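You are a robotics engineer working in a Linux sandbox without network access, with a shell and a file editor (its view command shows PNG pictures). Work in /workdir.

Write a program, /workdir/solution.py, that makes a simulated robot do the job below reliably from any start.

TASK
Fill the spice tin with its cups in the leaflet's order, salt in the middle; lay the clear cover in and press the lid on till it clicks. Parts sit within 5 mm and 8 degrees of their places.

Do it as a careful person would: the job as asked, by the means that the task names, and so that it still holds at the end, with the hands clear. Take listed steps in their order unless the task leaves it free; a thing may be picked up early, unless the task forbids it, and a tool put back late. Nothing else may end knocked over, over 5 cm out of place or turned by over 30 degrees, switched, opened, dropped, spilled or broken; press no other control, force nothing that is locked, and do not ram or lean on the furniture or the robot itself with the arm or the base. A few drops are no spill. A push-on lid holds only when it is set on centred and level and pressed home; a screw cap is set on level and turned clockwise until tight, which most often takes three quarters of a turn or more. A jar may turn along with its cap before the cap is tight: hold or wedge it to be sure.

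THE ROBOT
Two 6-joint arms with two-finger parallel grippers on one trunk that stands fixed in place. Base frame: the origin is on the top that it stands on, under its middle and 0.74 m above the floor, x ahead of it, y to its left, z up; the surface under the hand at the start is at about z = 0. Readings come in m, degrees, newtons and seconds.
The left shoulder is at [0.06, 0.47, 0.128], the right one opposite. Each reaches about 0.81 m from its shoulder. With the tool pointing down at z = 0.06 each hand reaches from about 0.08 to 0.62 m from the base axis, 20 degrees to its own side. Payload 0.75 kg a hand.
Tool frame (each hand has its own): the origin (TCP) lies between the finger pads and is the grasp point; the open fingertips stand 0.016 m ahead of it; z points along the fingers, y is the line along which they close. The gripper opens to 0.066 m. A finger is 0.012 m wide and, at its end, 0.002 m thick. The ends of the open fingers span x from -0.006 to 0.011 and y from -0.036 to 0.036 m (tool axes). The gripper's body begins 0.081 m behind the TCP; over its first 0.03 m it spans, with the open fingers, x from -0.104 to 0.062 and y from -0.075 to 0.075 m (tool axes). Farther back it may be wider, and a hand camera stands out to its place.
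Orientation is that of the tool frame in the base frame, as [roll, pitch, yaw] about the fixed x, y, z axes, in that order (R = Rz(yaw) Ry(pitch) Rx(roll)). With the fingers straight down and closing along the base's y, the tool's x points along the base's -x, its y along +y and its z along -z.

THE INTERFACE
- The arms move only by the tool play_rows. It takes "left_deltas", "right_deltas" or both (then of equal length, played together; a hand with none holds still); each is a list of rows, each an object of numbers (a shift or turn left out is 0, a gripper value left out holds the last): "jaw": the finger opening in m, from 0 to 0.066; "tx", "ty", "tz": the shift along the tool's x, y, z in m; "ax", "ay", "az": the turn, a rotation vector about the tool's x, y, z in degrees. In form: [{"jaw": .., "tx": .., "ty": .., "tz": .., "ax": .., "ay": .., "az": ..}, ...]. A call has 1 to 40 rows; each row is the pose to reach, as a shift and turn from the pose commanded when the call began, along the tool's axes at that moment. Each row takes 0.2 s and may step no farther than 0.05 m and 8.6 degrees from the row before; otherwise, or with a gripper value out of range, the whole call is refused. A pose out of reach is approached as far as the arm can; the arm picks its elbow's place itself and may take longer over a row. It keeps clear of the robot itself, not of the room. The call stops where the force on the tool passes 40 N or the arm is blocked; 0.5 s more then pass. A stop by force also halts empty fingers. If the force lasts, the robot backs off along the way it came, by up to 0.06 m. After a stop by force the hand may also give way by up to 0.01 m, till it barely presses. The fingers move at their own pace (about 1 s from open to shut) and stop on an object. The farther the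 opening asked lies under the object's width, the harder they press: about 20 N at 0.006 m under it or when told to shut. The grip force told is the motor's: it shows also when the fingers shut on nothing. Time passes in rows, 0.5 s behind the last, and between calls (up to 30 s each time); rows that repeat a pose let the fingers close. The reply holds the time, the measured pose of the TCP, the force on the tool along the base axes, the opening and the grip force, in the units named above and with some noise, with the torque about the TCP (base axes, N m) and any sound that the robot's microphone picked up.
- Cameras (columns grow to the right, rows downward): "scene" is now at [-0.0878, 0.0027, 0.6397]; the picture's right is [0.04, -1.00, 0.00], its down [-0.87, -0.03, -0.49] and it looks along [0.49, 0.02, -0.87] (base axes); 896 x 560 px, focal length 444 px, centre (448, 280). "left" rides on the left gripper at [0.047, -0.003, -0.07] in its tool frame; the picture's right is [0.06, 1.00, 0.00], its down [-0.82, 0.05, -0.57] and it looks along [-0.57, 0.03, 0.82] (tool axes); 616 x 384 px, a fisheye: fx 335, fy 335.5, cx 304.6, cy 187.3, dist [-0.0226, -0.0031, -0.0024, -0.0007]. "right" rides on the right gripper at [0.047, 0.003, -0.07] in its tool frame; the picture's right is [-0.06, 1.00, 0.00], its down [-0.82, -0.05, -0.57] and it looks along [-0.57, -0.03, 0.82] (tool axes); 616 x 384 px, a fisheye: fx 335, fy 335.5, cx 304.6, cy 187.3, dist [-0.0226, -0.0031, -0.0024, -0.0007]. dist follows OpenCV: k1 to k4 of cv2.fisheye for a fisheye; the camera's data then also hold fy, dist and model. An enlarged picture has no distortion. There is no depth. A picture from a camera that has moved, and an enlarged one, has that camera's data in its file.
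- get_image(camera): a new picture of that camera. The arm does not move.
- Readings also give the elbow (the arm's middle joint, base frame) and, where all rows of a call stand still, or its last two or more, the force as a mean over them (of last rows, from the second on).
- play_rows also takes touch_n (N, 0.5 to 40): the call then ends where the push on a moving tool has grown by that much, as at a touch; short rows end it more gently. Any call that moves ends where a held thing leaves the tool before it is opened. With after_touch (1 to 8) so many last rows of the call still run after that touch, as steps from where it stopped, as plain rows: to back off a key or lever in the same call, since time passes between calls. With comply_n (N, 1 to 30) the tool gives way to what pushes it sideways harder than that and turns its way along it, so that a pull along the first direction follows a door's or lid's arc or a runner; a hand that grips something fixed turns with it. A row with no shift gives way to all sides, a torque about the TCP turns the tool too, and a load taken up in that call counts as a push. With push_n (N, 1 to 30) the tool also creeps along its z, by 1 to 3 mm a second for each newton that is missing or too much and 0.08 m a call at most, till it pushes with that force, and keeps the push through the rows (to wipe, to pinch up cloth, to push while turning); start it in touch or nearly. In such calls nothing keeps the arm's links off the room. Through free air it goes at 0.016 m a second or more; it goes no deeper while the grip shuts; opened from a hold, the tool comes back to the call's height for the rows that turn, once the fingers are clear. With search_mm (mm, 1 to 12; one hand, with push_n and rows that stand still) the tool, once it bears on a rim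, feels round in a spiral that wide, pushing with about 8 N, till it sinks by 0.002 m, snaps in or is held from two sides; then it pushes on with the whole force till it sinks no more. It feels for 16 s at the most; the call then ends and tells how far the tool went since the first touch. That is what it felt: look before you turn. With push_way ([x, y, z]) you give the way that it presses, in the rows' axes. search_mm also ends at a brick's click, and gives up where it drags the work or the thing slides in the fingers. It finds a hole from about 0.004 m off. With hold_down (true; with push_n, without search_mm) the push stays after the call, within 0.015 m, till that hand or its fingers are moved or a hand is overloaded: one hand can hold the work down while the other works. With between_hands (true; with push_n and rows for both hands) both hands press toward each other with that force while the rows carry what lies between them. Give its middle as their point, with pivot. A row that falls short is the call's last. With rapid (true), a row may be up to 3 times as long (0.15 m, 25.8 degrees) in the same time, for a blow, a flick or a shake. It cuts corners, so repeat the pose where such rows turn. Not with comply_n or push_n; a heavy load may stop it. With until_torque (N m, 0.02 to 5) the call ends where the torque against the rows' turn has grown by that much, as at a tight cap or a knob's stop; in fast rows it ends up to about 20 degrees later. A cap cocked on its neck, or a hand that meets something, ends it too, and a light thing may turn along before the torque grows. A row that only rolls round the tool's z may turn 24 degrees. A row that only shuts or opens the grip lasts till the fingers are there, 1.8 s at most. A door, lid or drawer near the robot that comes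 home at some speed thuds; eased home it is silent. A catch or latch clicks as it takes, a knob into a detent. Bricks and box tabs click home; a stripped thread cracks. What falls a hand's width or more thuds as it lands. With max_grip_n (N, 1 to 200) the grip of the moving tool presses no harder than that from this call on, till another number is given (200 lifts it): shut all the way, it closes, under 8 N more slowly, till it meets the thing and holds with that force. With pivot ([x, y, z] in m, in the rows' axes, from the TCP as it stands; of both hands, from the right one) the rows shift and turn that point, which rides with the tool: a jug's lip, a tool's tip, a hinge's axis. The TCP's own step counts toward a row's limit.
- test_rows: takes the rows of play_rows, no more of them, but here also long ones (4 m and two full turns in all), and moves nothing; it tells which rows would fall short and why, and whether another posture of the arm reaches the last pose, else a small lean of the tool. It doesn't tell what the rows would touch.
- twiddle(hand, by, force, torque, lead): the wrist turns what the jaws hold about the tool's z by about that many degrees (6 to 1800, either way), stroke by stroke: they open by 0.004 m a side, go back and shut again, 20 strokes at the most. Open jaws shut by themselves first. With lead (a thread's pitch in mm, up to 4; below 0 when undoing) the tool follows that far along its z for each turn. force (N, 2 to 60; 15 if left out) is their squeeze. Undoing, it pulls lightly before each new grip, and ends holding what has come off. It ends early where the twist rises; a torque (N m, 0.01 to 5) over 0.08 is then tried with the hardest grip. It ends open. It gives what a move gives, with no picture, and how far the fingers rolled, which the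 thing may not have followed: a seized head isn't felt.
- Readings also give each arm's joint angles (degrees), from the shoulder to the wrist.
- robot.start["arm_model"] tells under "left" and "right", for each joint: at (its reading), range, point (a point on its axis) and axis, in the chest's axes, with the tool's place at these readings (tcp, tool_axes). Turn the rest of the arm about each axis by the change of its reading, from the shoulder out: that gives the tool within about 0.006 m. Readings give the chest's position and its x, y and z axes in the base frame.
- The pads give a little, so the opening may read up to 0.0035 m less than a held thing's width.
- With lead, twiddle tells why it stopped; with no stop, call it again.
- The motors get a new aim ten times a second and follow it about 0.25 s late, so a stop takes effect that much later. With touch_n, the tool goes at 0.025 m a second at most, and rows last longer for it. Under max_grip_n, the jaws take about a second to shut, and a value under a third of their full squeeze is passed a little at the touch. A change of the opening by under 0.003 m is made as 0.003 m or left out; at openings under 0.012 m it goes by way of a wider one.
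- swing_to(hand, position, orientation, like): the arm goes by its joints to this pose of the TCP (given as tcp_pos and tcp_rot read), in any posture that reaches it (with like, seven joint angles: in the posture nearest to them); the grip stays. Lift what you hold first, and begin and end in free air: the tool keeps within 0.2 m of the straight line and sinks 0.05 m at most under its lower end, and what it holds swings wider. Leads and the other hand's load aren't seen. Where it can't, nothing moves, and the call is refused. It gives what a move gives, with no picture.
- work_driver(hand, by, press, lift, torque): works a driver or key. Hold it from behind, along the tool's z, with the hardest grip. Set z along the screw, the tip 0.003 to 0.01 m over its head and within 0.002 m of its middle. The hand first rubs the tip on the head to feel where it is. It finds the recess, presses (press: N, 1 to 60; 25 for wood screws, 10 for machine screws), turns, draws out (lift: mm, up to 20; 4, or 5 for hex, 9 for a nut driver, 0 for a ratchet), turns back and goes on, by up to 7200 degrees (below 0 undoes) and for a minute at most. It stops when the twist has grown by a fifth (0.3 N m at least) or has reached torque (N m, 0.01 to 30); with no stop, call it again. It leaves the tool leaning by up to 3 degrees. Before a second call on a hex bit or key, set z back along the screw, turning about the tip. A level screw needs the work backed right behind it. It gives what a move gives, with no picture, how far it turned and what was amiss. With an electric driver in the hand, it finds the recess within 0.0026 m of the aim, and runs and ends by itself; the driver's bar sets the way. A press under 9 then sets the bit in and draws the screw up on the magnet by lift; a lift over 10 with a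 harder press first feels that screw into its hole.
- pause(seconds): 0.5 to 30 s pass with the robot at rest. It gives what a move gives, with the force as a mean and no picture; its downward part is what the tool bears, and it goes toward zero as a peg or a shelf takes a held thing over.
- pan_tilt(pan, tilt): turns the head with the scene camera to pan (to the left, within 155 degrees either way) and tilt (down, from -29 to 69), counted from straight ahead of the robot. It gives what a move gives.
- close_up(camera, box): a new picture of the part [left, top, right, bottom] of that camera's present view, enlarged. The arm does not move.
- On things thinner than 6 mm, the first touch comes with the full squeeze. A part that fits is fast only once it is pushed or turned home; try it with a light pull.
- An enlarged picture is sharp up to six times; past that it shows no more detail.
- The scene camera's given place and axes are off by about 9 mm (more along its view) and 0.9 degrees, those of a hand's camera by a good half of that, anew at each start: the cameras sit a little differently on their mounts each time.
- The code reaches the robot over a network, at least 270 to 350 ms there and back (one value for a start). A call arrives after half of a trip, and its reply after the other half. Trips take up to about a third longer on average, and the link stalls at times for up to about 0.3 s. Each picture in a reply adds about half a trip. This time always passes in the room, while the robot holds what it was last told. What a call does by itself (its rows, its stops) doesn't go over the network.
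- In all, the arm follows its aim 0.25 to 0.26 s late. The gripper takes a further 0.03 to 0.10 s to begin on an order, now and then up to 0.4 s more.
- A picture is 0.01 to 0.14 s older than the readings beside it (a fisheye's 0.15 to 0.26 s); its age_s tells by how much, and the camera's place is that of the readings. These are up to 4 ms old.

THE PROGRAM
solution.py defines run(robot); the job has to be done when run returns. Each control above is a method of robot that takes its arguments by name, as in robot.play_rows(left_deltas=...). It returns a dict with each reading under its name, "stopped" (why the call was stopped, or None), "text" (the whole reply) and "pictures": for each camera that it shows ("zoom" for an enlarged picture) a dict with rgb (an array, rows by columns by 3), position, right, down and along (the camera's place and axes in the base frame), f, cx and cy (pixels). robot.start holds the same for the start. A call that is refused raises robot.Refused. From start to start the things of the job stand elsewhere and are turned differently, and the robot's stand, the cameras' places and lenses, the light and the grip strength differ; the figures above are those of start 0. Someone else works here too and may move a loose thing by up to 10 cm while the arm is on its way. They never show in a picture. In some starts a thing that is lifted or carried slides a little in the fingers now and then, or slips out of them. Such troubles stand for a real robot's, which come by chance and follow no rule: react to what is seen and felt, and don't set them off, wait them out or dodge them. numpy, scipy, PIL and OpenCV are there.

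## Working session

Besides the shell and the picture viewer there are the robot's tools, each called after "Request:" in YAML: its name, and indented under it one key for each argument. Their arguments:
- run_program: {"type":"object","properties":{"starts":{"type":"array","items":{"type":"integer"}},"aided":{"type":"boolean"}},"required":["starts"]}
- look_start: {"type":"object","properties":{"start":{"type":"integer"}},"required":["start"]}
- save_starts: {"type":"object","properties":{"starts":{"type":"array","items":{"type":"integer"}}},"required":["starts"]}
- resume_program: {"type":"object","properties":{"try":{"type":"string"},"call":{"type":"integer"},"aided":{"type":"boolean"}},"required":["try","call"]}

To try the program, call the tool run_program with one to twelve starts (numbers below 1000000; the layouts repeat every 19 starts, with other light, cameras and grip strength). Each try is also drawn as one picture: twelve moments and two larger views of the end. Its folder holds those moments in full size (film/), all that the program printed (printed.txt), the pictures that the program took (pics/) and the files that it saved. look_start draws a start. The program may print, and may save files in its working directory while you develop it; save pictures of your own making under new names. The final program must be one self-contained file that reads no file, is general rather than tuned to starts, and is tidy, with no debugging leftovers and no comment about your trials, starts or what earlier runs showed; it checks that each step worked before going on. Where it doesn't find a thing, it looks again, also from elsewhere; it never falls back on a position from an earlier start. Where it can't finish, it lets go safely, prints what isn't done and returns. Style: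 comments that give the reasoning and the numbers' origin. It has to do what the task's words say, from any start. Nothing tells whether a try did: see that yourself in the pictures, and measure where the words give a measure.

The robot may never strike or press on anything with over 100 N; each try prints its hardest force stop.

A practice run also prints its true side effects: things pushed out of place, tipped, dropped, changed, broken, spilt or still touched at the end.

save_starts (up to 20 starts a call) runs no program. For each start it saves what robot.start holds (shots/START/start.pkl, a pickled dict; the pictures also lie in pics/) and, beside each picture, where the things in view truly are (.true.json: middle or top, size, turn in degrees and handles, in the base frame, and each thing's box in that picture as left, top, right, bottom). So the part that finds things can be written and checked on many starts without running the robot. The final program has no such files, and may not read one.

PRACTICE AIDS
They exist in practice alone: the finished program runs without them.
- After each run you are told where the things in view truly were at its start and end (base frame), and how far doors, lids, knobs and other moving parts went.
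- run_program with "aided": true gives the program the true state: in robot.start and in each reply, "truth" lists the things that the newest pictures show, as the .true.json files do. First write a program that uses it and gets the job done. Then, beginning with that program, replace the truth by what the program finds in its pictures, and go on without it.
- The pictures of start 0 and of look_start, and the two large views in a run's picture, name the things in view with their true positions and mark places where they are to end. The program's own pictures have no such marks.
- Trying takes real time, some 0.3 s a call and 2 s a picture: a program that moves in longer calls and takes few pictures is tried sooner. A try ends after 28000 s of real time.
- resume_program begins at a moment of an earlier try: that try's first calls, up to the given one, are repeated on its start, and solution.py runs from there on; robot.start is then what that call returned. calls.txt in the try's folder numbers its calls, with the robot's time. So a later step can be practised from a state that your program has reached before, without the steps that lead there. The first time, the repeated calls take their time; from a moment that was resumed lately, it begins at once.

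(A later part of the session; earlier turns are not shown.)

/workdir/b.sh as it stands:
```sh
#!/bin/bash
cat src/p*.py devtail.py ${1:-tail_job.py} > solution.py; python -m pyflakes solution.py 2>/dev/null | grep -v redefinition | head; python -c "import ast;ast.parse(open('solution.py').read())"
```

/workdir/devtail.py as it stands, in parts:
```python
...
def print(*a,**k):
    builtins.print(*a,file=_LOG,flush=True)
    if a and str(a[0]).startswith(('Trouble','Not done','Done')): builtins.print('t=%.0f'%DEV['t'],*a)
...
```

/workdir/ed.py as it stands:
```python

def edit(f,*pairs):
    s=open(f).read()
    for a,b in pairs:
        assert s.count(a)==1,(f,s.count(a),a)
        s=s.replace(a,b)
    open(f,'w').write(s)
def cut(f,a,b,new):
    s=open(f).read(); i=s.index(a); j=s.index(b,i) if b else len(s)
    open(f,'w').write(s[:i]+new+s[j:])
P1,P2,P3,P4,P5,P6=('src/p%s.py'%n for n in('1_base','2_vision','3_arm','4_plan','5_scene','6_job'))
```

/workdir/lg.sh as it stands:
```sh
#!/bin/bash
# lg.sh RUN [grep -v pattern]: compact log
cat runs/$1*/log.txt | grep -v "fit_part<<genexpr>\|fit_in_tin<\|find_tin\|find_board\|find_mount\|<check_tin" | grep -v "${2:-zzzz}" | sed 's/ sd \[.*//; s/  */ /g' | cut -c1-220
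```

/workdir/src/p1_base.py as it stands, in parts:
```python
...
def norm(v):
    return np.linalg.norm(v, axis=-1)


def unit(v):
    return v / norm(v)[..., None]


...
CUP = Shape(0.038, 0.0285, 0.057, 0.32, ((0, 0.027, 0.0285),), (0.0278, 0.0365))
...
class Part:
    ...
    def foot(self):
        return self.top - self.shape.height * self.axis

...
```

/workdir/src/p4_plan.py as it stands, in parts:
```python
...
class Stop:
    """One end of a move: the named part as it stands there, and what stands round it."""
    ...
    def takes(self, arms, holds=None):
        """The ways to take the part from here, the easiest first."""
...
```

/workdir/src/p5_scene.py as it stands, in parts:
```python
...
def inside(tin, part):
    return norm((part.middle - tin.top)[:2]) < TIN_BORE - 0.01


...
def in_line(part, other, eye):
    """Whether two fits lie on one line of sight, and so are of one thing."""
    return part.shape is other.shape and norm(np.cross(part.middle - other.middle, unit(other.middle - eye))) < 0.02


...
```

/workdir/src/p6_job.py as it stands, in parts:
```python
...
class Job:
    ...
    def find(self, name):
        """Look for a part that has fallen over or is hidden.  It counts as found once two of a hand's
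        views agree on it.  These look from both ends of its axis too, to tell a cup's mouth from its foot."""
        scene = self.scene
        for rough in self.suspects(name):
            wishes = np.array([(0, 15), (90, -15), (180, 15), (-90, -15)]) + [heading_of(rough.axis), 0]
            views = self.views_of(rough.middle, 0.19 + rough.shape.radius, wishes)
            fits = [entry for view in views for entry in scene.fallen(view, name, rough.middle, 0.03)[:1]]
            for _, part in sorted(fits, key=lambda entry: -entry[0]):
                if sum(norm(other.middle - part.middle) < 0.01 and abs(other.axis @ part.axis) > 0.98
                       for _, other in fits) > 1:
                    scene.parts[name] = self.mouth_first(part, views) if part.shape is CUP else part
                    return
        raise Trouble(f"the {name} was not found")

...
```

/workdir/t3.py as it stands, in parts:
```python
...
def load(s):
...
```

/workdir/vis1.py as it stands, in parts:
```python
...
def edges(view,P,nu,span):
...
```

```bash
cd /workdir && python - <<'E'
from ed import *
edit(P5,('''    """Whether two fits lie on one line of sight, and so are of one thing."""
    return part.shape is other.shape and norm(np.cross(part.middle - other.middle, unit(other.middle - eye))) < 0.02
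''','''    """Whether a fit lies on the line of sight to another, as a whole or with
    one end on the other's rim; then both were made from the same edges."""
    pairs = ((part.middle, other.middle, 0.02), (part.top, other.top, 0.008), (part.foot, other.top, 0.008))
    return part.shape is other.shape and any(norm(np.cross(a - b, unit(b - eye))) < near for a, b, near in pairs)
'''))
edit(P6,('''        views agree on it.  These look from both ends of its axis too, to tell a cup's mouth from its foot."""
''','''        views agree on it.  These look from both ends of its axis too, to tell a cup's mouth from its foot.
        The corners of an arm's base can pass for a lying cup, so what no hand could take is passed over."""
'''),('''                if sum(norm(other.middle - part.middle) < 0.01 and abs(other.axis @ part.axis) > 0.98
                       for _, other in fits) > 1:
''','''                agreeing = sum(norm(other.middle - part.middle) < 0.01 and abs(other.axis @ part.axis) > 0.98
                               for _, other in fits)
                if agreeing > 1 and (inside(scene.tin, part) or Stop(scene, name, part).takes(self.arms)):
'''))
E
./lg.sh 034_start85 "step\[\|<fallen" | sed -n '/test drop of cup 4/,$p' | grep -n "sight\|Trouble\|mouth\|held\|measure" | head -50; ./lg.sh 034_start84 "step\[\|<fallen" | sed -n '/test drop of cup 1/,/test drop of cup 2/p' | grep  "sight\|Trouble\|mouth\|held\|measure" | head -30
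```

```text
1:Trouble: test drop of cup 4
2: fit 290_right fit_part<mouth_first q 0.36 shift [0.5 1.4 3.6] turn [-0. 0.4 -1.2]
3: fit 293_right fit_part<mouth_first q 0.59 shift [-0.6 0.5 -6.1] turn [-0. 0.1 -1.4]
4: fit 295_right fit_part<mouth_first q 0.68 shift [-0. -0. -0.] turn [-0. -0. -0.]
5: fit 297_right fit_part<mouth_first q 0.56 shift [-0.9 1. 0.9] turn [ 0. -1.2 -0.6]
6: fit 290_right fit_part<mouth_first q 0.49 shift [0.9 2.2 2.2] turn [-0. 1.3 -0.4]
7: fit 293_right fit_part<mouth_first q 0.44 shift [0.1 2. 0.8] turn [ 0. -1.4 -1.1]
8: fit 295_right fit_part<mouth_first q 0.62 shift [-0.8 0.1 1.3] turn [-0.1 1.8 -0.1]
9: fit 297_right fit_part<mouth_first q 0.56 shift [ 0.3 1.5 -0.1] turn [-0. -0.5 -0.6]
10: fit 301_right fit_part<sight q 0.59 shift [0.5 2.3 0.5] turn [ 0. -1.4 -0.5]
11: fit 303_right fit_part<sight q 0.53 shift [ 0.2 -0.3 0.2] turn [-0. 0. -0.2]
12: fit 323_right fit_part<sight q 0.09 shift [-6.4 -3.9 -9.3] turn [-3. 2.2 0.6]
13:Trouble: the cumin is not where it was
14: fit 366_right fit_part<mouth_first q 0.59 shift [ 0. -0. -0.] turn [-0. 0. -0.]
15: fit 368_right fit_part<mouth_first q 0.52 shift [-0.5 0.1 -2.4] turn [ 0.1 -0.1 -0.7]
16: fit 371_right fit_part<mouth_first q 0.40 shift [-2.3 -0.9 -1.3] turn [ 1.5 -0.8 0.8]
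17: fit 373_right fit_part<mouth_first q 0.43 shift [-2. -1.7 -2.5] turn [-1.4 0.8 -0.5]
18: fit 366_right fit_part<mouth_first q 0.50 shift [ 1. 1.9 -2.4] turn [ 1.4 -0.8 -0.2]
19: fit 368_right fit_part<mouth_first q 0.52 shift [-0.7 0.2 -1.5] turn [ 0.2 -0.1 -0.6]
20: fit 371_right fit_part<mouth_first q 0.51 shift [-1.5 -0.2 -2.9] turn [ 0.2 -0.1 -0.9]
21: fit 373_right fit_part<mouth_first q 0.46 shift [-1.5 -0.2 -1.4] turn [-1.2 0.7 -0.6]
22: fit 377_right fit_part<sight q 0.62 shift [ 1.9 -0.4 0.9] turn [ 1.4 -0.8 0.1]
23: fit 379_right fit_part<sight q 0.63 shift [ 0.1 -0.5 0.2] turn [ 0. 0. -0.1]
24: fit 402_right fit_part<sight q 0.63 shift [ 0.2 -0.5 0.8] turn [-0.1 -0. 0. ]
25: fit 404_right fit_part<sight q 0.65 shift [ 0.1 -0.3 0.3] turn [-0. -0. 0.]
28: fit 421_right fit_part<sight q 0.59 shift [2.4 1. 2.3] turn [ 0.8 -1.7 0. ]
29: fit 423_right fit_part<sight q 0.06 shift [-2.5 -6.9 -2.3] turn [-2. 3. 0.]
30:Trouble: the cumin is not where it was
31: fit 442_right fit_part<sight q 0.56 shift [1.6 0.8 3.2] turn [ 0.3 -0.3 0. ]
32: fit 444_right fit_part<sight q 0.57 shift [ 0.4 -0.1 0.3] turn [0.1 0.1 0. ]
34: held cumin [ 1.4 -0.2 0.7] axis [-9.9 -0.1] op 0.0545
36: held cumin [ 1.3 -0.2 0.9] axis [-10.1 -0.2] op 0.0545
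37: fit 453_right sight_place<lower q 0.65 shift [1.1 1.3 0.6] turn [-0.1 0.4 0.1]
39: held cumin [ 1.3 -0.3 0.9] axis [-10. -0.3] op 0.0545
40: fit 456_right sight_place<lower q 0.74 shift [1.1 1.1 1.4] turn [-0.1 0.1 0.2]
43: fit 472_right fit_part<sight q 0.54 shift [ 2.4 -4.1 0.2] turn [-0.7 -0.4 0. ]
44: fit 474_right fit_part<sight q 0.51 shift [0.1 0.1 0.6] turn [-0.5 -0.2 0. ]
46: held peppercorn [-1.4 -0.2 1.7] axis [-28.6 -0.4] op 0.0554
48: held peppercorn [-1.4 -0.3 1.6] axis [-28.5 -0.4] op 0.0554
49: fit 483_right sight_place<lower q 0.63 shift [1.6 0.4 0.5] turn [ 0.1 -0.2 -0. ]
51: held peppercorn [-1.3 -0.3 1.5] axis [-28.6 -0.3] op 0.0554
52: fit 487_right sight_place<lower q 0.76 shift [ 3.1 -0.2 1.5] turn [-0.1 0.2 0.4]
55: fit 503_right fit_part<sight q 0.66 shift [-1.7 -1.2 1.6] turn [0.4 0.2 0. ]
56: fit 505_right fit_part<sight q 0.62 shift [ 0.3 -0.1 0.3] turn [0.3 0.2 0. ]
58: held coriander [ 4.9 -0.3 3.5] axis [-28.7 -0.3] op 0.055
60: held coriander [ 5. -0.3 3.6] axis [-28.9 -0.2] op 0.055
61: fit 515_right sight_place<lower q 0.73 shift [ 2.4 -1.1 0.9] turn [0.1 0.1 0.2]
63: held coriander [ 5. -0.3 3.6] axis [-28.9 -0.2] op 0.0549
64: fit 519_right sight_place<lower q 0.77 shift [ 3. -1.3 1.5] turn [-0.2 0.3 0.4]
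67: fit 533_left fit_part<sight q 0.56 shift [-0.2 -2.5 -0.9] turn [0.6 0.2 0. ]
Trouble: test drop of cup 1
 fit 152_left fit_part<mouth_first q 0.32 shift [ 0. -0.1 -0.4] turn [ 0. -0.4 0.1]
 fit 154_left fit_part<mouth_first q 0.15 shift [ 1. 3.7 -0.2] turn [ 0.2 -1.8 0.5]
 fit 156_left fit_part<mouth_first q 0.36 shift [ 0.4 -0.2 2.8] turn [-0. 0. -0.1]
 fit 152_left fit_part<mouth_first q 0.35 shift [-1.9 -0.8 -5.4] turn [0. 0. 0.1]
 fit 154_left fit_part<mouth_first q 0.15 shift [-2.7 1. -2. ] turn [-0.8 1.1 -2.2]
 fit 156_left fit_part<mouth_first q 0.37 shift [-0.8 -0.3 -0.9] turn [-0. -0. -0.1]
Trouble: no hand can move the chilli
 fit 197_right fit_part<mouth_first q 0.46 shift [-0.7 -1.6 4.3] turn [-0.5 1.4 -0.8]
 fit 199_right fit_part<mouth_first q 0.49 shift [ 0. 0. -0.] turn [ 0. -0. -0.]
 fit 201_right fit_part<mouth_first q 0.45 shift [-0.7 -1.5 -2. ] turn [-0.4 0.9 0.6]
 fit 204_right fit_part<mouth_first q 0.47 shift [-0.5 -1.2 -1. ] turn [ 0. -0.1 0.3]
 fit 197_right fit_part<mouth_first q 0.73 shift [ 0.4 -0.6 5.8] turn [ 0.6 -1.3 -1.7]
 fit 199_right fit_part<mouth_first q 0.46 shift [ 1.6 0.6 -0.1] turn [ 0.2 -0.4 -0.1]
 fit 201_right fit_part<mouth_first q 0.43 shift [ -1.6 -3.1 -10.2] turn [-1.4 3.6 1. ]
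 fit 204_right fit_part<mouth_first q 0.53 shift [ 1. -0.7 5.9] turn [-1. 2.4 0.8]
 fit 208_right fit_part<sight q 0.45 shift [-0.9 -1.5 4.7] turn [ 0.1 -0.5 1. ]
 fit 210_right fit_part<sight q 0.55 shift [ 0.2 0.3 -0.2] turn [-1.1 2.9 -0.1]
 fit 229_right fit_part<sight q 0.52 shift [-3.3 3.6 -5.6] turn [1.3 0.7 0. ]
 fit 231_right fit_part<sight q 0.53 shift [-0. 0.4 0.4] turn [-0. -0. -0.2]
 fit 258_right fit_part<sight q 0.69 shift [-4.7 -0.4 0.6] turn [ 0.2 -0.2 0. ]
 fit 260_right fit_part<sight q 0.66 shift [ 0.2 -0. -0. ] turn [ 1.5 -0. 0. ]
 held chilli [ 6.3 -0.1 0.7] axis [14.9 0.1] op 0.0559
Trouble: test drop of cup 2
```

```bash
cd /workdir && ls /tmp/*.pkl; cat > t43.py <<'E'
from dev import *
G=pickle.load(open('/tmp/g0.pkl','rb'))+pickle.load(open('/tmp/g1.pkl','rb'))
P=lambda e:Part(CUP,e[1],e[2])
def right(g,p): return norm(p.middle-g['c'])<0.012
A=[]
for g in G:
    fits=[(f[0][0],P(f[0])) for f in g['F'] if f]
    for q,p in sorted(fits,key=lambda e:-e[0]):
        ag=[o[0] for o in fits if norm(o[1].middle-p.middle)<0.01 and abs(o[1].axis@p.axis)>0.98]
        if len(ag)>1: A.append((right(g,p),sum(ag),max(ag),len(ag))); break
print('true',np.sort([a[1] for a in A if a[0]]).round(2)[:25]); print('false',np.sort([a[1] for a in A if not a[0]]).round(2))
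print('true',np.sort([a[2] for a in A if a[0]]).round(2)[:25]); print('false',np.sort([a[2] for a in A if not a[0]]).round(2))
E
python t43.py
```

```text
/tmp/g0.pkl
/tmp/g1.pkl
/tmp/h0.pkl
/tmp/h1.pkl
true [0.82 0.82 0.85 0.95 0.96 0.96 0.98 1.06 1.12 1.12 1.14 1.14 1.15 1.19 1.21 1.3  1.3  1.32 1.4  1.4  1.46 1.47 1.5  1.51 1.52]
false [0.78 1.06 1.07]
true [0.45 0.46 0.46 0.47 0.48 0.49 0.49 0.49 0.5  0.5  0.51 0.51 0.53 0.53 0.53 0.53 0.53 0.55 0.55 0.56 0.57 0.57 0.57 0.57 0.58]
false [0.42 0.55 0.6 ]
```

```bash
cd /workdir && python - <<'E'
from ed import *
edit(P6,('''            for _, part in sorted(fits, key=lambda entry: -entry[0]):
                agreeing = sum(norm(other.middle - part.middle) < 0.01 and abs(other.axis @ part.axis) > 0.98
                               for _, other in fits)
                if agreeing > 1 and (inside(scene.tin, part) or Stop(scene, name, part).takes(self.arms)):
''','''            for quality, part in sorted(fits, key=lambda entry: -entry[0]):
                agreeing = sum(norm(other.middle - part.middle) < 0.01 and abs(other.axis @ part.axis) > 0.98
                               for _, other in fits)
                if quality > part.shape.least + 0.1 and agreeing > 1 and (
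                        inside(scene.tin, part) or Stop(scene, name, part).takes(self.arms)):
'''))
E
grep -h "fit_part<fallen" runs/034_start87/log.txt runs/034_start84/log.txt | awk '{q[$2]=($5>q[$2])?$5:q[$2]} END{for(k in q) print k,q[k]}' | sort -n | awk '$1+0>400' | tr '\n' ';'
```

```text
410_zoom 0.61;411_zoom 0.63;412_zoom 0.62;415_left 0.47;417_left 0.81;419_left 0.73;422_left 0.57;547_zoom 0.51;563_zoom 0.55;564_zoom 0.53;565_zoom 0.59;566_zoom 0.17;567_zoom 0.21;568_zoom 0.70;571_left 0.58;573_left 0.40;575_left 0.51;578_left 0.40;578_zoom 0.13;579_zoom 0.13;580_zoom 0.10;581_zoom 0.53;582_zoom 0.51;583_zoom 0.54;586_right 0.57;588_right 0.69;590_right 0.57;592_right 0.69;608_zoom 0.54;609_zoom 0.23;610_zoom 0.57;611_zoom 0.18;612_zoom 0.24;613_zoom 0.62;616_left 0.59;618_left 0.48;620_left 0.52;622_left 0.57;624_zoom 0.13;625_zoom 0.11;626_zoom 0.62;627_zoom 0.11;628_zoom 0.61;629_zoom 0.56;632_right 0.59;634_right 0.59;637_right 0.67;639_right 0.74;686_zoom 0.14;687_zoom 0.47;688_zoom 0.10;689_zoom 0.47;690_zoom 0.40;691_zoom 0.30;694_right 0.45;696_right 0.62;698_right 0.72;700_right 0.62;
```

```bash
cd /workdir && (echo "SEED=5; MAXDROPS=4; PCUP=0.35; PBIG=0.5"; cat tail_drop.py) > /tmp/td.py; ./b.sh /tmp/td.py
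```

```text
(no output)
```

Request:
run_program:
  starts: [90,92,93,94,95,96]
  aided: true

```text
start 90: the program ran to its end; ended at 1323 s after 674 calls; force stops 0; side effects: none; picture: runs/036_start90/film.png
truly, at the start (base frame, m): round spice tin middle [0.32, -0.055, 0.043], turned -90.0 degrees; salt cup middle [0.264, -0.359, 0.031], turned 82.0 degrees; turmeric cup middle [0.176, 0.109, 0.019], turned -6.0 degrees; chilli cup middle [0.477, -0.055, 0.031], turned -90.0 degrees; oregano cup middle [0.223, -0.203, 0.031], turned -14.0 degrees; coriander cup middle [0.477, 0.033, 0.031], turned -90.0 degrees; peppercorn cup middle [0.258, 0.16, 0.031], turned -12.0 degrees; cumin cup middle [0.477, -0.143, 0.031], turned -90.0 degrees; clear cover middle [0.413, 0.177, 0.021], turned -90.0 degrees; spice tin lid middle [0.413, -0.287, 0.029], turned -90.0 degrees; dark wooden board middle [0.365, -0.055, 0.006], turned -90.0 degrees; red napkin middle [0.356, 0.435, 0.021], its own corners [[0.315, 0.455, 0.001], [0.341, 0.335, 0.003], [0.331, 0.495, 0.03], [0.366, 0.523, 0.001]], 20% lying open; spice tin leaflet middle [0.629, -0.083, 0.133], turned -90.0 degrees
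truly, at the end (base frame, m): round spice tin middle [0.32, -0.059, 0.043], turned -92.0 degrees; salt cup middle [0.32, -0.056, 0.035], turned 89.0 degrees; turmeric cup middle [0.371, -0.088, 0.035], turned 50.0 degrees; chilli cup middle [0.371, -0.03, 0.035], turned -156.0 degrees; oregano cup middle [0.321, 0.001, 0.035], turned 62.0 degrees; coriander cup middle [0.268, -0.03, 0.035], turned -18.0 degrees; peppercorn cup middle [0.268, -0.09, 0.035], turned 83.0 degrees; cumin cup middle [0.322, -0.115, 0.035], turned -161.0 degrees; clear cover middle [0.32, -0.059, 0.063], turned -147.0 degrees; spice tin lid middle [0.32, -0.059, 0.084], turned -43.0 degrees; red napkin middle [0.356, 0.435, 0.021], its own corners [[0.315, 0.455, 0.001], [0.341, 0.335, 0.003], [0.331, 0.495, 0.03], [0.366, 0.523, 0.001]], 20% lying open; red tape gun middle [0.159, 0.716, 0.029], turned 10.0 degrees
t=155 Trouble: test drop of cup 1
      | unseen: []
t=208 Trouble: test drop of cup 2
     oregano c r59 z44 t88 | unseen: ['oregano']
t=431 Trouble: test drop of cup 3
     oregano c r64 z44 t88 | unseen: ['oregano']
t=1093 Trouble: test drop of lid 4
     clear cov r0 z63 t0, spice tin r126 z67 t28 | unseen: ['lid', 'cover']
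t=1197 Trouble: the right arm was stopped in row 4 (right hand): the held thing left the tool; the commanded pose is now the measured one
t=1323 Done: the cups, the cover and the lid are in their places.

start 92: the program ran to its end; ended at 1379 s after 633 calls; force stops 0; side effects: none; picture: runs/036_start92/film.png
truly, at the start (base frame, m): round spice tin middle [0.27, -0.005, 0.043], turned -90.0 degrees; salt cup middle [0.143, -0.254, 0.026], turned 19.0 degrees; turmeric cup middle [0.117, 0.205, 0.019], turned 155.0 degrees; chilli cup middle [0.427, -0.005, 0.031], turned -90.0 degrees; oregano cup middle [0.145, -0.153, 0.027], turned -70.0 degrees; coriander cup middle [0.427, 0.083, 0.031], turned -90.0 degrees; peppercorn cup middle [0.198, 0.314, 0.031], turned 124.0 degrees; cumin cup middle [0.427, -0.093, 0.031], turned -90.0 degrees; clear cover middle [0.363, 0.227, 0.021], turned -90.0 degrees; spice tin lid middle [0.363, -0.237, 0.029], turned -90.0 degrees; red napkin middle [0.306, 0.485, 0.021], its own corners [[0.265, 0.505, 0.001], [0.291, 0.385, 0.003], [0.281, 0.545, 0.03], [0.316, 0.573, 0.001]], 20% lying open; dark wooden board middle [0.315, -0.005, 0.006], turned -90.0 degrees
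truly, at the end (base frame, m): round spice tin middle [0.273, -0.007, 0.043], turned -91.0 degrees; salt cup middle [0.272, -0.007, 0.035], turned -93.0 degrees; turmeric cup middle [0.323, -0.036, 0.035], turned -120.0 degrees; chilli cup middle [0.324, 0.022, 0.035], turned -160.0 degrees; oregano cup middle [0.274, 0.053, 0.035], turned -139.0 degrees; coriander cup middle [0.222, 0.025, 0.035], turned -149.0 degrees; peppercorn cup middle [0.221, -0.035, 0.035], turned 144.0 degrees; cumin cup middle [0.273, -0.064, 0.035], turned -166.0 degrees; clear cover middle [0.273, -0.006, 0.063], turned 0.0 degrees; spice tin lid middle [0.273, -0.007, 0.084], turned 8.0 degrees; red napkin middle [0.306, 0.485, 0.021], its own corners [[0.265, 0.505, 0.001], [0.291, 0.385, 0.003], [0.281, 0.545, 0.03], [0.316, 0.573, 0.001]], 20% lying open
t=165 Trouble: the oregano is not where it was
t=932 Trouble: test drop of cup 1
      | unseen: []
t=986 Trouble: test drop of cup 2
     coriander r34 z73 t0 | unseen: []
t=1148 Trouble: test drop of lid 3
     clear cov r1 z63 t0, spice tin r173 z60 t22 | unseen: ['lid', 'cover']
t=1252 Trouble: test drop of lid 4
     clear cov r1 z63 t0, spice tin r173 z60 t22 | unseen: ['lid', 'cover']
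t=1378 Done: the cups, the cover and the lid are in their places.

start 93: the program ran to its end; ended at 1307 s after 659 calls; force stops 0; side effects: none; picture: runs/036_start93/film.png
truly, at the start (base frame, m): round spice tin middle [0.32, -0.055, 0.043], turned -90.0 degrees; salt cup middle [0.229, -0.359, 0.031], turned 87.0 degrees; turmeric cup middle [0.175, 0.045, 0.019], turned 143.0 degrees; chilli cup middle [0.477, -0.055, 0.031], turned -90.0 degrees; oregano cup middle [0.165, -0.095, 0.019], turned 11.0 degrees; coriander cup middle [0.477, 0.033, 0.031], turned -90.0 degrees; peppercorn cup middle [0.161, 0.148, 0.019], turned 65.0 degrees; cumin cup middle [0.477, -0.143, 0.031], turned -90.0 degrees; clear cover middle [0.333, 0.197, 0.021], turned 1.0 degrees; spice tin lid middle [0.413, -0.287, 0.029], turned -90.0 degrees; dark wooden board middle [0.365, -0.055, 0.006], turned -90.0 degrees; spice tin leaflet middle [0.632, -0.022, 0.133], turned -90.0 degrees; red napkin middle [0.356, 0.435, 0.021], its own corners [[0.315, 0.456, 0.001], [0.341, 0.335, 0.003], [0.331, 0.495, 0.03], [0.366, 0.523, 0.001]], 20% lying open
truly, at the end (base frame, m): round spice tin middle [0.321, -0.054, 0.043], turned -90.0 degrees; salt cup middle [0.32, -0.054, 0.035], turned -105.0 degrees; turmeric cup middle [0.37, -0.085, 0.035], turned -141.0 degrees; chilli cup middle [0.371, -0.027, 0.035], turned -134.0 degrees; oregano cup middle [0.32, 0.005, 0.035], turned -12.0 degrees; coriander cup middle [0.269, -0.025, 0.035], turned -12.0 degrees; peppercorn cup middle [0.268, -0.084, 0.035], turned 136.0 degrees; cumin cup middle [0.318, -0.114, 0.035], turned 100.0 degrees; clear cover middle [0.319, -0.053, 0.063], turned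 38.0 degrees; spice tin lid middle [0.321, -0.054, 0.084], turned -11.0 degrees; red napkin middle [0.356, 0.435, 0.021], its own corners [[0.315, 0.456, 0.001], [0.341, 0.335, 0.003], [0.331, 0.495, 0.03], [0.366, 0.523, 0.001]], 20% lying open; red tape gun middle [0.159, 0.716, 0.029], turned 10.0 degrees
truly, parts that move: brown carton right wall turns from 90 (shut) to 0 (open) degrees: 2 at the start, 2 to 2 on the way, 2 at the end; brown carton right top flap turns from 90 (shut) to 0 (open) degrees: -0 at the start, -0 to -0 on the way, -0 at the end; brown carton back wall turns from 90 (shut) to 0 (open) degrees: 178 at the start, 178 to 178 on the way, 178 at the end; brown carton back top flap turns from 90 (shut) to 0 (open) degrees: 0 at the start, 0 to 0 on the way, 0 at the end; brown carton right bottom flap turns from 90 (shut) to 0 (open) degrees: -0 at the start, -0 to -0 on the way, -0 at the end; brown carton back bottom flap turns from 90 (shut) to 0 (open) degrees: 0 at the start, 0 to 0 on the way, 0 at the end
t=86 Trouble: the salt is not where it was
t=130 Trouble: test drop of cup 1
     salt cup r111 z40 t88 | unseen: ['salt']
t=378 Trouble: test drop of cup 2
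      | unseen: ['chilli']
t=656 Trouble: test drop of cup 3
     cumin cup r134 z40 t88 | unseen: ['cumin']
t=828 Trouble: the cumin is not where it was
t=970 Trouble: the right arm was stopped in row 8 (right hand): the held thing left the tool; the commanded pose is now the measured one
t=1235 Trouble: test drop of lid 4
     clear cov r1 z63 t0 | unseen: ['cover']
t=1307 Done: the cups, the cover and the lid are in their places.

start 94: the program ran to its end; ended at 1586 s after 778 calls; force stops 0; side effects: none; picture: runs/036_start94/film.png
truly, at the start (base frame, m): round spice tin middle [0.32, -0.055, 0.043], turned -90.0 degrees; salt cup middle [0.175, -0.073, 0.019], turned 95.0 degrees; turmeric cup middle [0.191, 0.253, 0.026], turned -100.0 degrees; chilli cup middle [0.477, -0.055, 0.031], turned -90.0 degrees; oregano cup middle [0.215, -0.342, 0.031], turned 135.0 degrees; coriander cup middle [0.477, 0.033, 0.031], turned -90.0 degrees; peppercorn cup middle [0.278, 0.301, 0.026], turned 16.0 degrees; cumin cup middle [0.477, -0.143, 0.031], turned -90.0 degrees; clear cover middle [0.413, 0.177, 0.021], turned -90.0 degrees; spice tin lid middle [0.413, -0.287, 0.029], turned -90.0 degrees; dark wooden board middle [0.365, -0.055, 0.006], turned -90.0 degrees; red napkin middle [0.356, 0.435, 0.021], its own corners [[0.315, 0.455, 0.001], [0.341, 0.335, 0.003], [0.331, 0.495, 0.03], [0.366, 0.523, 0.001]], 20% lying open; spice tin leaflet middle [0.628, -0.072, 0.133], turned -90.0 degrees
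truly, at the end (base frame, m): round spice tin middle [0.32, -0.05, 0.043], turned -89.0 degrees; salt cup middle [0.318, -0.05, 0.035], turned 92.0 degrees; turmeric cup middle [0.369, -0.081, 0.035], turned 66.0 degrees; chilli cup middle [0.37, -0.022, 0.035], turned 119.0 degrees; oregano cup middle [0.319, 0.01, 0.035], turned 130.0 degrees; coriander cup middle [0.268, -0.022, 0.035], turned -11.0 degrees; peppercorn cup middle [0.269, -0.078, 0.035], turned 169.0 degrees; cumin cup middle [0.319, -0.11, 0.035], turned -149.0 degrees; clear cover middle [0.321, -0.05, 0.063], turned -150.0 degrees; spice tin lid middle [0.32, -0.05, 0.084], turned -55.0 degrees; red napkin middle [0.356, 0.435, 0.021], its own corners [[0.315, 0.455, 0.001], [0.341, 0.335, 0.003], [0.331, 0.495, 0.03], [0.366, 0.523, 0.001]], 20% lying open; red tape gun middle [0.159, 0.716, 0.029], turned 10.0 degrees
t=159 Trouble: test drop of cup 1
     turmeric  r334 z26 t17, oregano c r54 z48 t62, peppercor r358 z26 t19 | unseen: ['oregano']
t=262 Trouble: the fingers did not get down to the oregano
t=365 Trouble: the fingers did not get down to the oregano
t=470 Trouble: the fingers did not get down to the oregano
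t=584 Trouble: test drop of cup 2
     turmeric  r330 z26 t17, oregano c r51 z44 t88, peppercor r354 z26 t19 | unseen: ['oregano']
t=680 Trouble: the fingers did not get down to the oregano
t=961 Trouble: test drop of cup 3
     turmeric  r330 z26 t17, peppercor r354 z26 t19 | unseen: []
t=1014 Trouble: test drop of cup 4
     turmeric  r330 z26 t17, chilli cu r129 z40 t88, peppercor r354 z26 t19 | unseen: ['chilli']
t=1253 Trouble: the turmeric is not where it was
t=1586 Done: the cups, the cover and the lid are in their places.

start 95: the program ran to its end; ended at 2607 s after 800 calls; force stops 0; side effects: none; picture: runs/036_start95/film.png
truly, at the start (base frame, m): round spice tin middle [0.32, -0.005, 0.043], turned -90.0 degrees; salt cup middle [0.186, -0.249, 0.025], turned 154.0 degrees; turmeric cup middle [0.223, 0.32, 0.031], turned 165.0 degrees; chilli cup middle [0.477, -0.005, 0.031], turned -90.0 degrees; oregano cup middle [0.196, -0.156, 0.027], turned 119.0 degrees; coriander cup middle [0.477, 0.083, 0.031], turned -90.0 degrees; peppercorn cup middle [0.198, 0.157, 0.027], turned 71.0 degrees; cumin cup middle [0.465, -0.084, 0.031], turned -13.0 degrees; clear cover middle [0.429, 0.279, 0.021], turned -90.0 degrees; spice tin lid middle [0.413, -0.237, 0.029], turned -90.0 degrees; dark wooden board middle [0.365, -0.005, 0.006], turned -90.0 degrees; red napkin middle [0.356, 0.485, 0.021], its own corners [[0.315, 0.506, 0.001], [0.341, 0.385, 0.003], [0.331, 0.545, 0.03], [0.366, 0.573, 0.001]], 20% lying open; spice tin leaflet middle [0.625, -0.005, 0.133], turned -90.0 degrees
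truly, at the end (base frame, m): round spice tin middle [0.322, -0.003, 0.043], turned -90.0 degrees; salt cup middle [0.321, -0.003, 0.035], turned 15.0 degrees; turmeric cup middle [0.372, -0.034, 0.035], turned -110.0 degrees; chilli cup middle [0.372, 0.026, 0.035], turned -119.0 degrees; oregano cup middle [0.32, 0.055, 0.035], turned 58.0 degrees; coriander cup middle [0.477, 0.083, 0.031], turned -90.0 degrees; peppercorn cup middle [0.197, 0.157, 0.027], turned 71.0 degrees; cumin cup middle [0.32, -0.062, 0.035], turned -97.0 degrees; clear cover middle [0.429, 0.279, 0.021], turned -90.0 degrees; spice tin lid middle [0.413, -0.237, 0.029], turned -90.0 degrees; red napkin middle [0.356, 0.485, 0.021], its own corners [[0.315, 0.506, 0.001], [0.341, 0.385, 0.003], [0.331, 0.545, 0.03], [0.366, 0.573, 0.001]], 20% lying open; red tape gun middle [0.159, 0.766, 0.029], turned 10.0 degrees
t=241 Trouble: the right arm was stopped in row 12 (right hand): the held thing left the tool; the commanded pose is now the measured one
t=823 Trouble: the peppercorn was not found
t=1017 Trouble: the fingers did not close on the peppercorn
t=1341 Trouble: the peppercorn was not found
t=1856 Trouble: the peppercorn was not found
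t=2205 Trouble: the peppercorn was not found
t=2599 Trouble: the peppercorn was not found
t=2607 Not done: filling the tin, laying the cover in, pressing the lid on

start 96: the program ran to its end; ended at 817 s after 431 calls; force stops 0; side effects: none; picture: runs/036_start96/film.png
truly, at the start (base frame, m): round spice tin middle [0.22, -0.005, 0.043], turned -90.0 degrees; salt cup middle [0.061, -0.161, 0.019], turned 135.0 degrees; turmeric cup middle [0.135, 0.282, 0.031], turned 87.0 degrees; chilli cup middle [0.377, -0.005, 0.031], turned -90.0 degrees; oregano cup middle [0.095, -0.303, 0.027], turned -176.0 degrees; coriander cup middle [0.377, 0.083, 0.031], turned -90.0 degrees; peppercorn cup middle [0.064, 0.153, 0.019], turned 12.0 degrees; cumin cup middle [0.377, -0.093, 0.031], turned -90.0 degrees; clear cover middle [0.313, 0.227, 0.021], turned -90.0 degrees; spice tin lid middle [0.277, -0.298, 0.029], turned -92.0 degrees; spice tin leaflet middle [0.525, -0.005, 0.133], turned -90.0 degrees; dark wooden board middle [0.265, -0.005, 0.006], turned -90.0 degrees; red napkin middle [0.256, 0.485, 0.021], its own corners [[0.215, 0.505, 0.001], [0.241, 0.385, 0.003], [0.231, 0.545, 0.03], [0.266, 0.573, 0.001]], 20% lying open
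truly, at the end (base frame, m): round spice tin middle [0.22, -0.005, 0.043], turned -90.0 degrees; salt cup middle [0.218, -0.006, 0.035], turned 81.0 degrees; turmeric cup middle [0.271, -0.035, 0.035], turned 18.0 degrees; chilli cup middle [0.269, 0.024, 0.035], turned -119.0 degrees; oregano cup middle [0.217, 0.053, 0.035], turned 85.0 degrees; coriander cup middle [0.167, 0.023, 0.035], turned 65.0 degrees; peppercorn cup middle [0.168, -0.035, 0.035], turned -2.0 degrees; cumin cup middle [0.218, -0.065, 0.035], turned -145.0 degrees; clear cover middle [0.219, -0.005, 0.063], turned 0.0 degrees; spice tin lid middle [0.22, -0.005, 0.084], turned 43.0 degrees; red napkin middle [0.256, 0.485, 0.021], its own corners [[0.215, 0.505, 0.001], [0.241, 0.385, 0.003], [0.231, 0.545, 0.03], [0.266, 0.573, 0.001]], 20% lying open; red tape gun middle [0.059, 0.766, 0.029], turned 10.0 degrees
t=299 Trouble: test drop of cup 1
      | unseen: []
t=352 Trouble: test drop of cup 2
     turmeric  r125 z40 t88 | unseen: ['turmeric']
t=816 Done: the cups, the cover and the lid are in their places.
```

```bash
cd /workdir && ./lg.sh 036_start95 "step\[\|<fallen" | grep -n "measure\|Trouble\|mouth\|sight\b" | sed -n 1,200p | awk '/pepper/{f=1} {a[NR]=$0} f&&!d{for(i=NR-16;i<NR;i++)print a[i]; d=1} d' | head -60; grep -h "fit_part<genexpr\|<<genexpr" runs/036_start95/log.txt | tail -12
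```

```text
20: fit 080_right fit_part<mouth_first q 0.55 shift [-1.1 -3.7 4.5] turn [-7.8 1.3 -2.7]
21: fit 082_right fit_part<mouth_first q 0.70 shift [-0.5 -2.1 5. ] turn [-0.8 0.4 -0.3]
22: fit 084_right fit_part<mouth_first q 0.44 shift [ 5.9 -6.5 9.5] turn [-1. -1.3 -0.4]
23: fit 086_right fit_part<mouth_first q 0.50 shift [-0.1 -1.7 2.6] turn [-1. 2.4 -0.3]
24: fit 090_right fit_part<sight q 0.60 shift [ 0.7 0.3 -0.8] turn [-1.2 -0. 0. ]
25: fit 092_right fit_part<sight q 0.62 shift [-0. 0.3 1. ] turn [-0. -0. 0.]
28: [98] stopped in row 12 (right hand): the held thing left the tool; the commanded pose is now the measured one
29:Trouble: the right arm was stopped in row 12 (right hand): the held thing left the tool; the commanded pose is now the measured one
30: fit 118_right fit_part<sight q 0.64 shift [0.2 3.7 1.9] turn [-0.4 0.6 0. ]
31: fit 120_right fit_part<sight q 0.64 shift [0.2 0.1 0.5] turn [-0.4 0.4 0. ]
42: fit 149_right fit_part<sight q 0.57 shift [-2.8 -1. 0.9] turn [1. 0. 0.]
43: fit 151_right fit_part<sight q 0.60 shift [ 0.2 -0.1 -0.1] turn [0.7 0.3 0. ]
54: fit 180_left fit_part<sight q 0.55 shift [ 0.5 -3.7 0.9] turn [0. 0.4 0. ]
55: fit 182_left fit_part<sight q 0.56 shift [ 0.1 -0.3 0.4] turn [0.2 0.5 0. ]
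66: fit 214_right fit_part<sight q 0.67 shift [-3.5 -0.5 2.5] turn [ 0.9 -0.7 0. ]
67: fit 216_right fit_part<sight q 0.59 shift [0.4 0.1 0.2] turn [ 0.4 -1.7 0. ]
78:Trouble: the peppercorn was not found
79: fit 366_right fit_part<mouth_first q 0.19 shift [-6.7 3.6 5.3] turn [ 7.6 -0.1 1.3]
80: fit 368_right fit_part<mouth_first q 0.42 shift [-0.1 0. 0.3] turn [ 0. -0. -0.]
81: fit 370_right fit_part<mouth_first q 0.20 shift [-3.8 -8.5 -9.8] turn [ 3.4 -0.3 -1.2]
82: fit 373_right fit_part<mouth_first q 0.32 shift [3.5 1.7 2.1] turn [1.7 0. 0.6]
83: fit 366_right fit_part<mouth_first q 0.18 shift [-10.9 -0.1 2.9] turn [5.3 0.1 2.9]
84: fit 368_right fit_part<mouth_first q 0.38 shift [ 2.3 -0.5 -3.8] turn [ 0.1 -0. -0.1]
85: fit 370_right fit_part<mouth_first q 0.22 shift [ 6. -10.8 -3.3] turn [-0.8 0.2 1.7]
86: fit 373_right fit_part<mouth_first q 0.34 shift [3.4 0.3 3.6] turn [1.7 0. 0.7]
87: fit 377_right fit_part<sight q 0.49 shift [ 5. -3. 15.1] turn [ 5. -0.1 0.6]
88: fit 379_right fit_part<sight q 0.43 shift [-7.4 -3.5 3. ] turn [ 4.6 -0.1 0.2]
89:Trouble: the fingers did not close on the peppercorn
90:Trouble: the peppercorn was not found
91:Trouble: the peppercorn was not found
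92:Trouble: the peppercorn was not found
93:Trouble: the peppercorn was not found
   fit 619_zoom fit_part<<genexpr> q 0.59 shift [-1.3  1.4 -0.4] turn [-0.   1.7  0. ]
   fit 619_zoom fit_part<<genexpr> q 0.52 shift [  8.1   5.5 -18.7] turn [-3.2 -4.2  0. ]
   fit 713_zoom fit_part<<genexpr> q 0.55 shift [-1.3  1.4 -0.4] turn [  6.8 -10.6   0. ]
   fit 713_zoom fit_part<<genexpr> q 0.47 shift [-1.3  1.4 -0.4] turn [ -0.  -22.3   0. ]
   fit 713_zoom fit_part<<genexpr> q 0.41 shift [ 2.6  2.7 -8.3] turn [-10.4 -23.8   0. ]
   fit 713_zoom fit_part<<genexpr> q 0.32 shift [ 2.5  2.1 -6.5] turn [ -4.5 -31.1   0. ]
   fit 713_zoom fit_part<<genexpr> q 0.24 shift [  3.5   3.9 -14.4] turn [ -2.1 -24.8   0. ]
   fit 713_zoom fit_part<<genexpr> q 0.22 shift [-1.5  1.4 -2.3] turn [ 11.9 -20.3   0. ]
   fit 713_zoom fit_part<<genexpr> q 0.52 shift [-1.3  1.4 -0.4] turn [ 24.6 -22.9   0. ]
   fit 713_zoom fit_part<<genexpr> q 0.57 shift [-1.3  1.4 -0.5] turn [17.7 -5.7  0. ]
   fit 713_zoom fit_part<<genexpr> q 0.60 shift [-1.3  1.4 -0.4] turn [-0.   1.7  0. ]
   fit 713_zoom fit_part<<genexpr> q 0.48 shift [  7.9   5.5 -18.4] turn [-3.2 -4.3  0. ]
```

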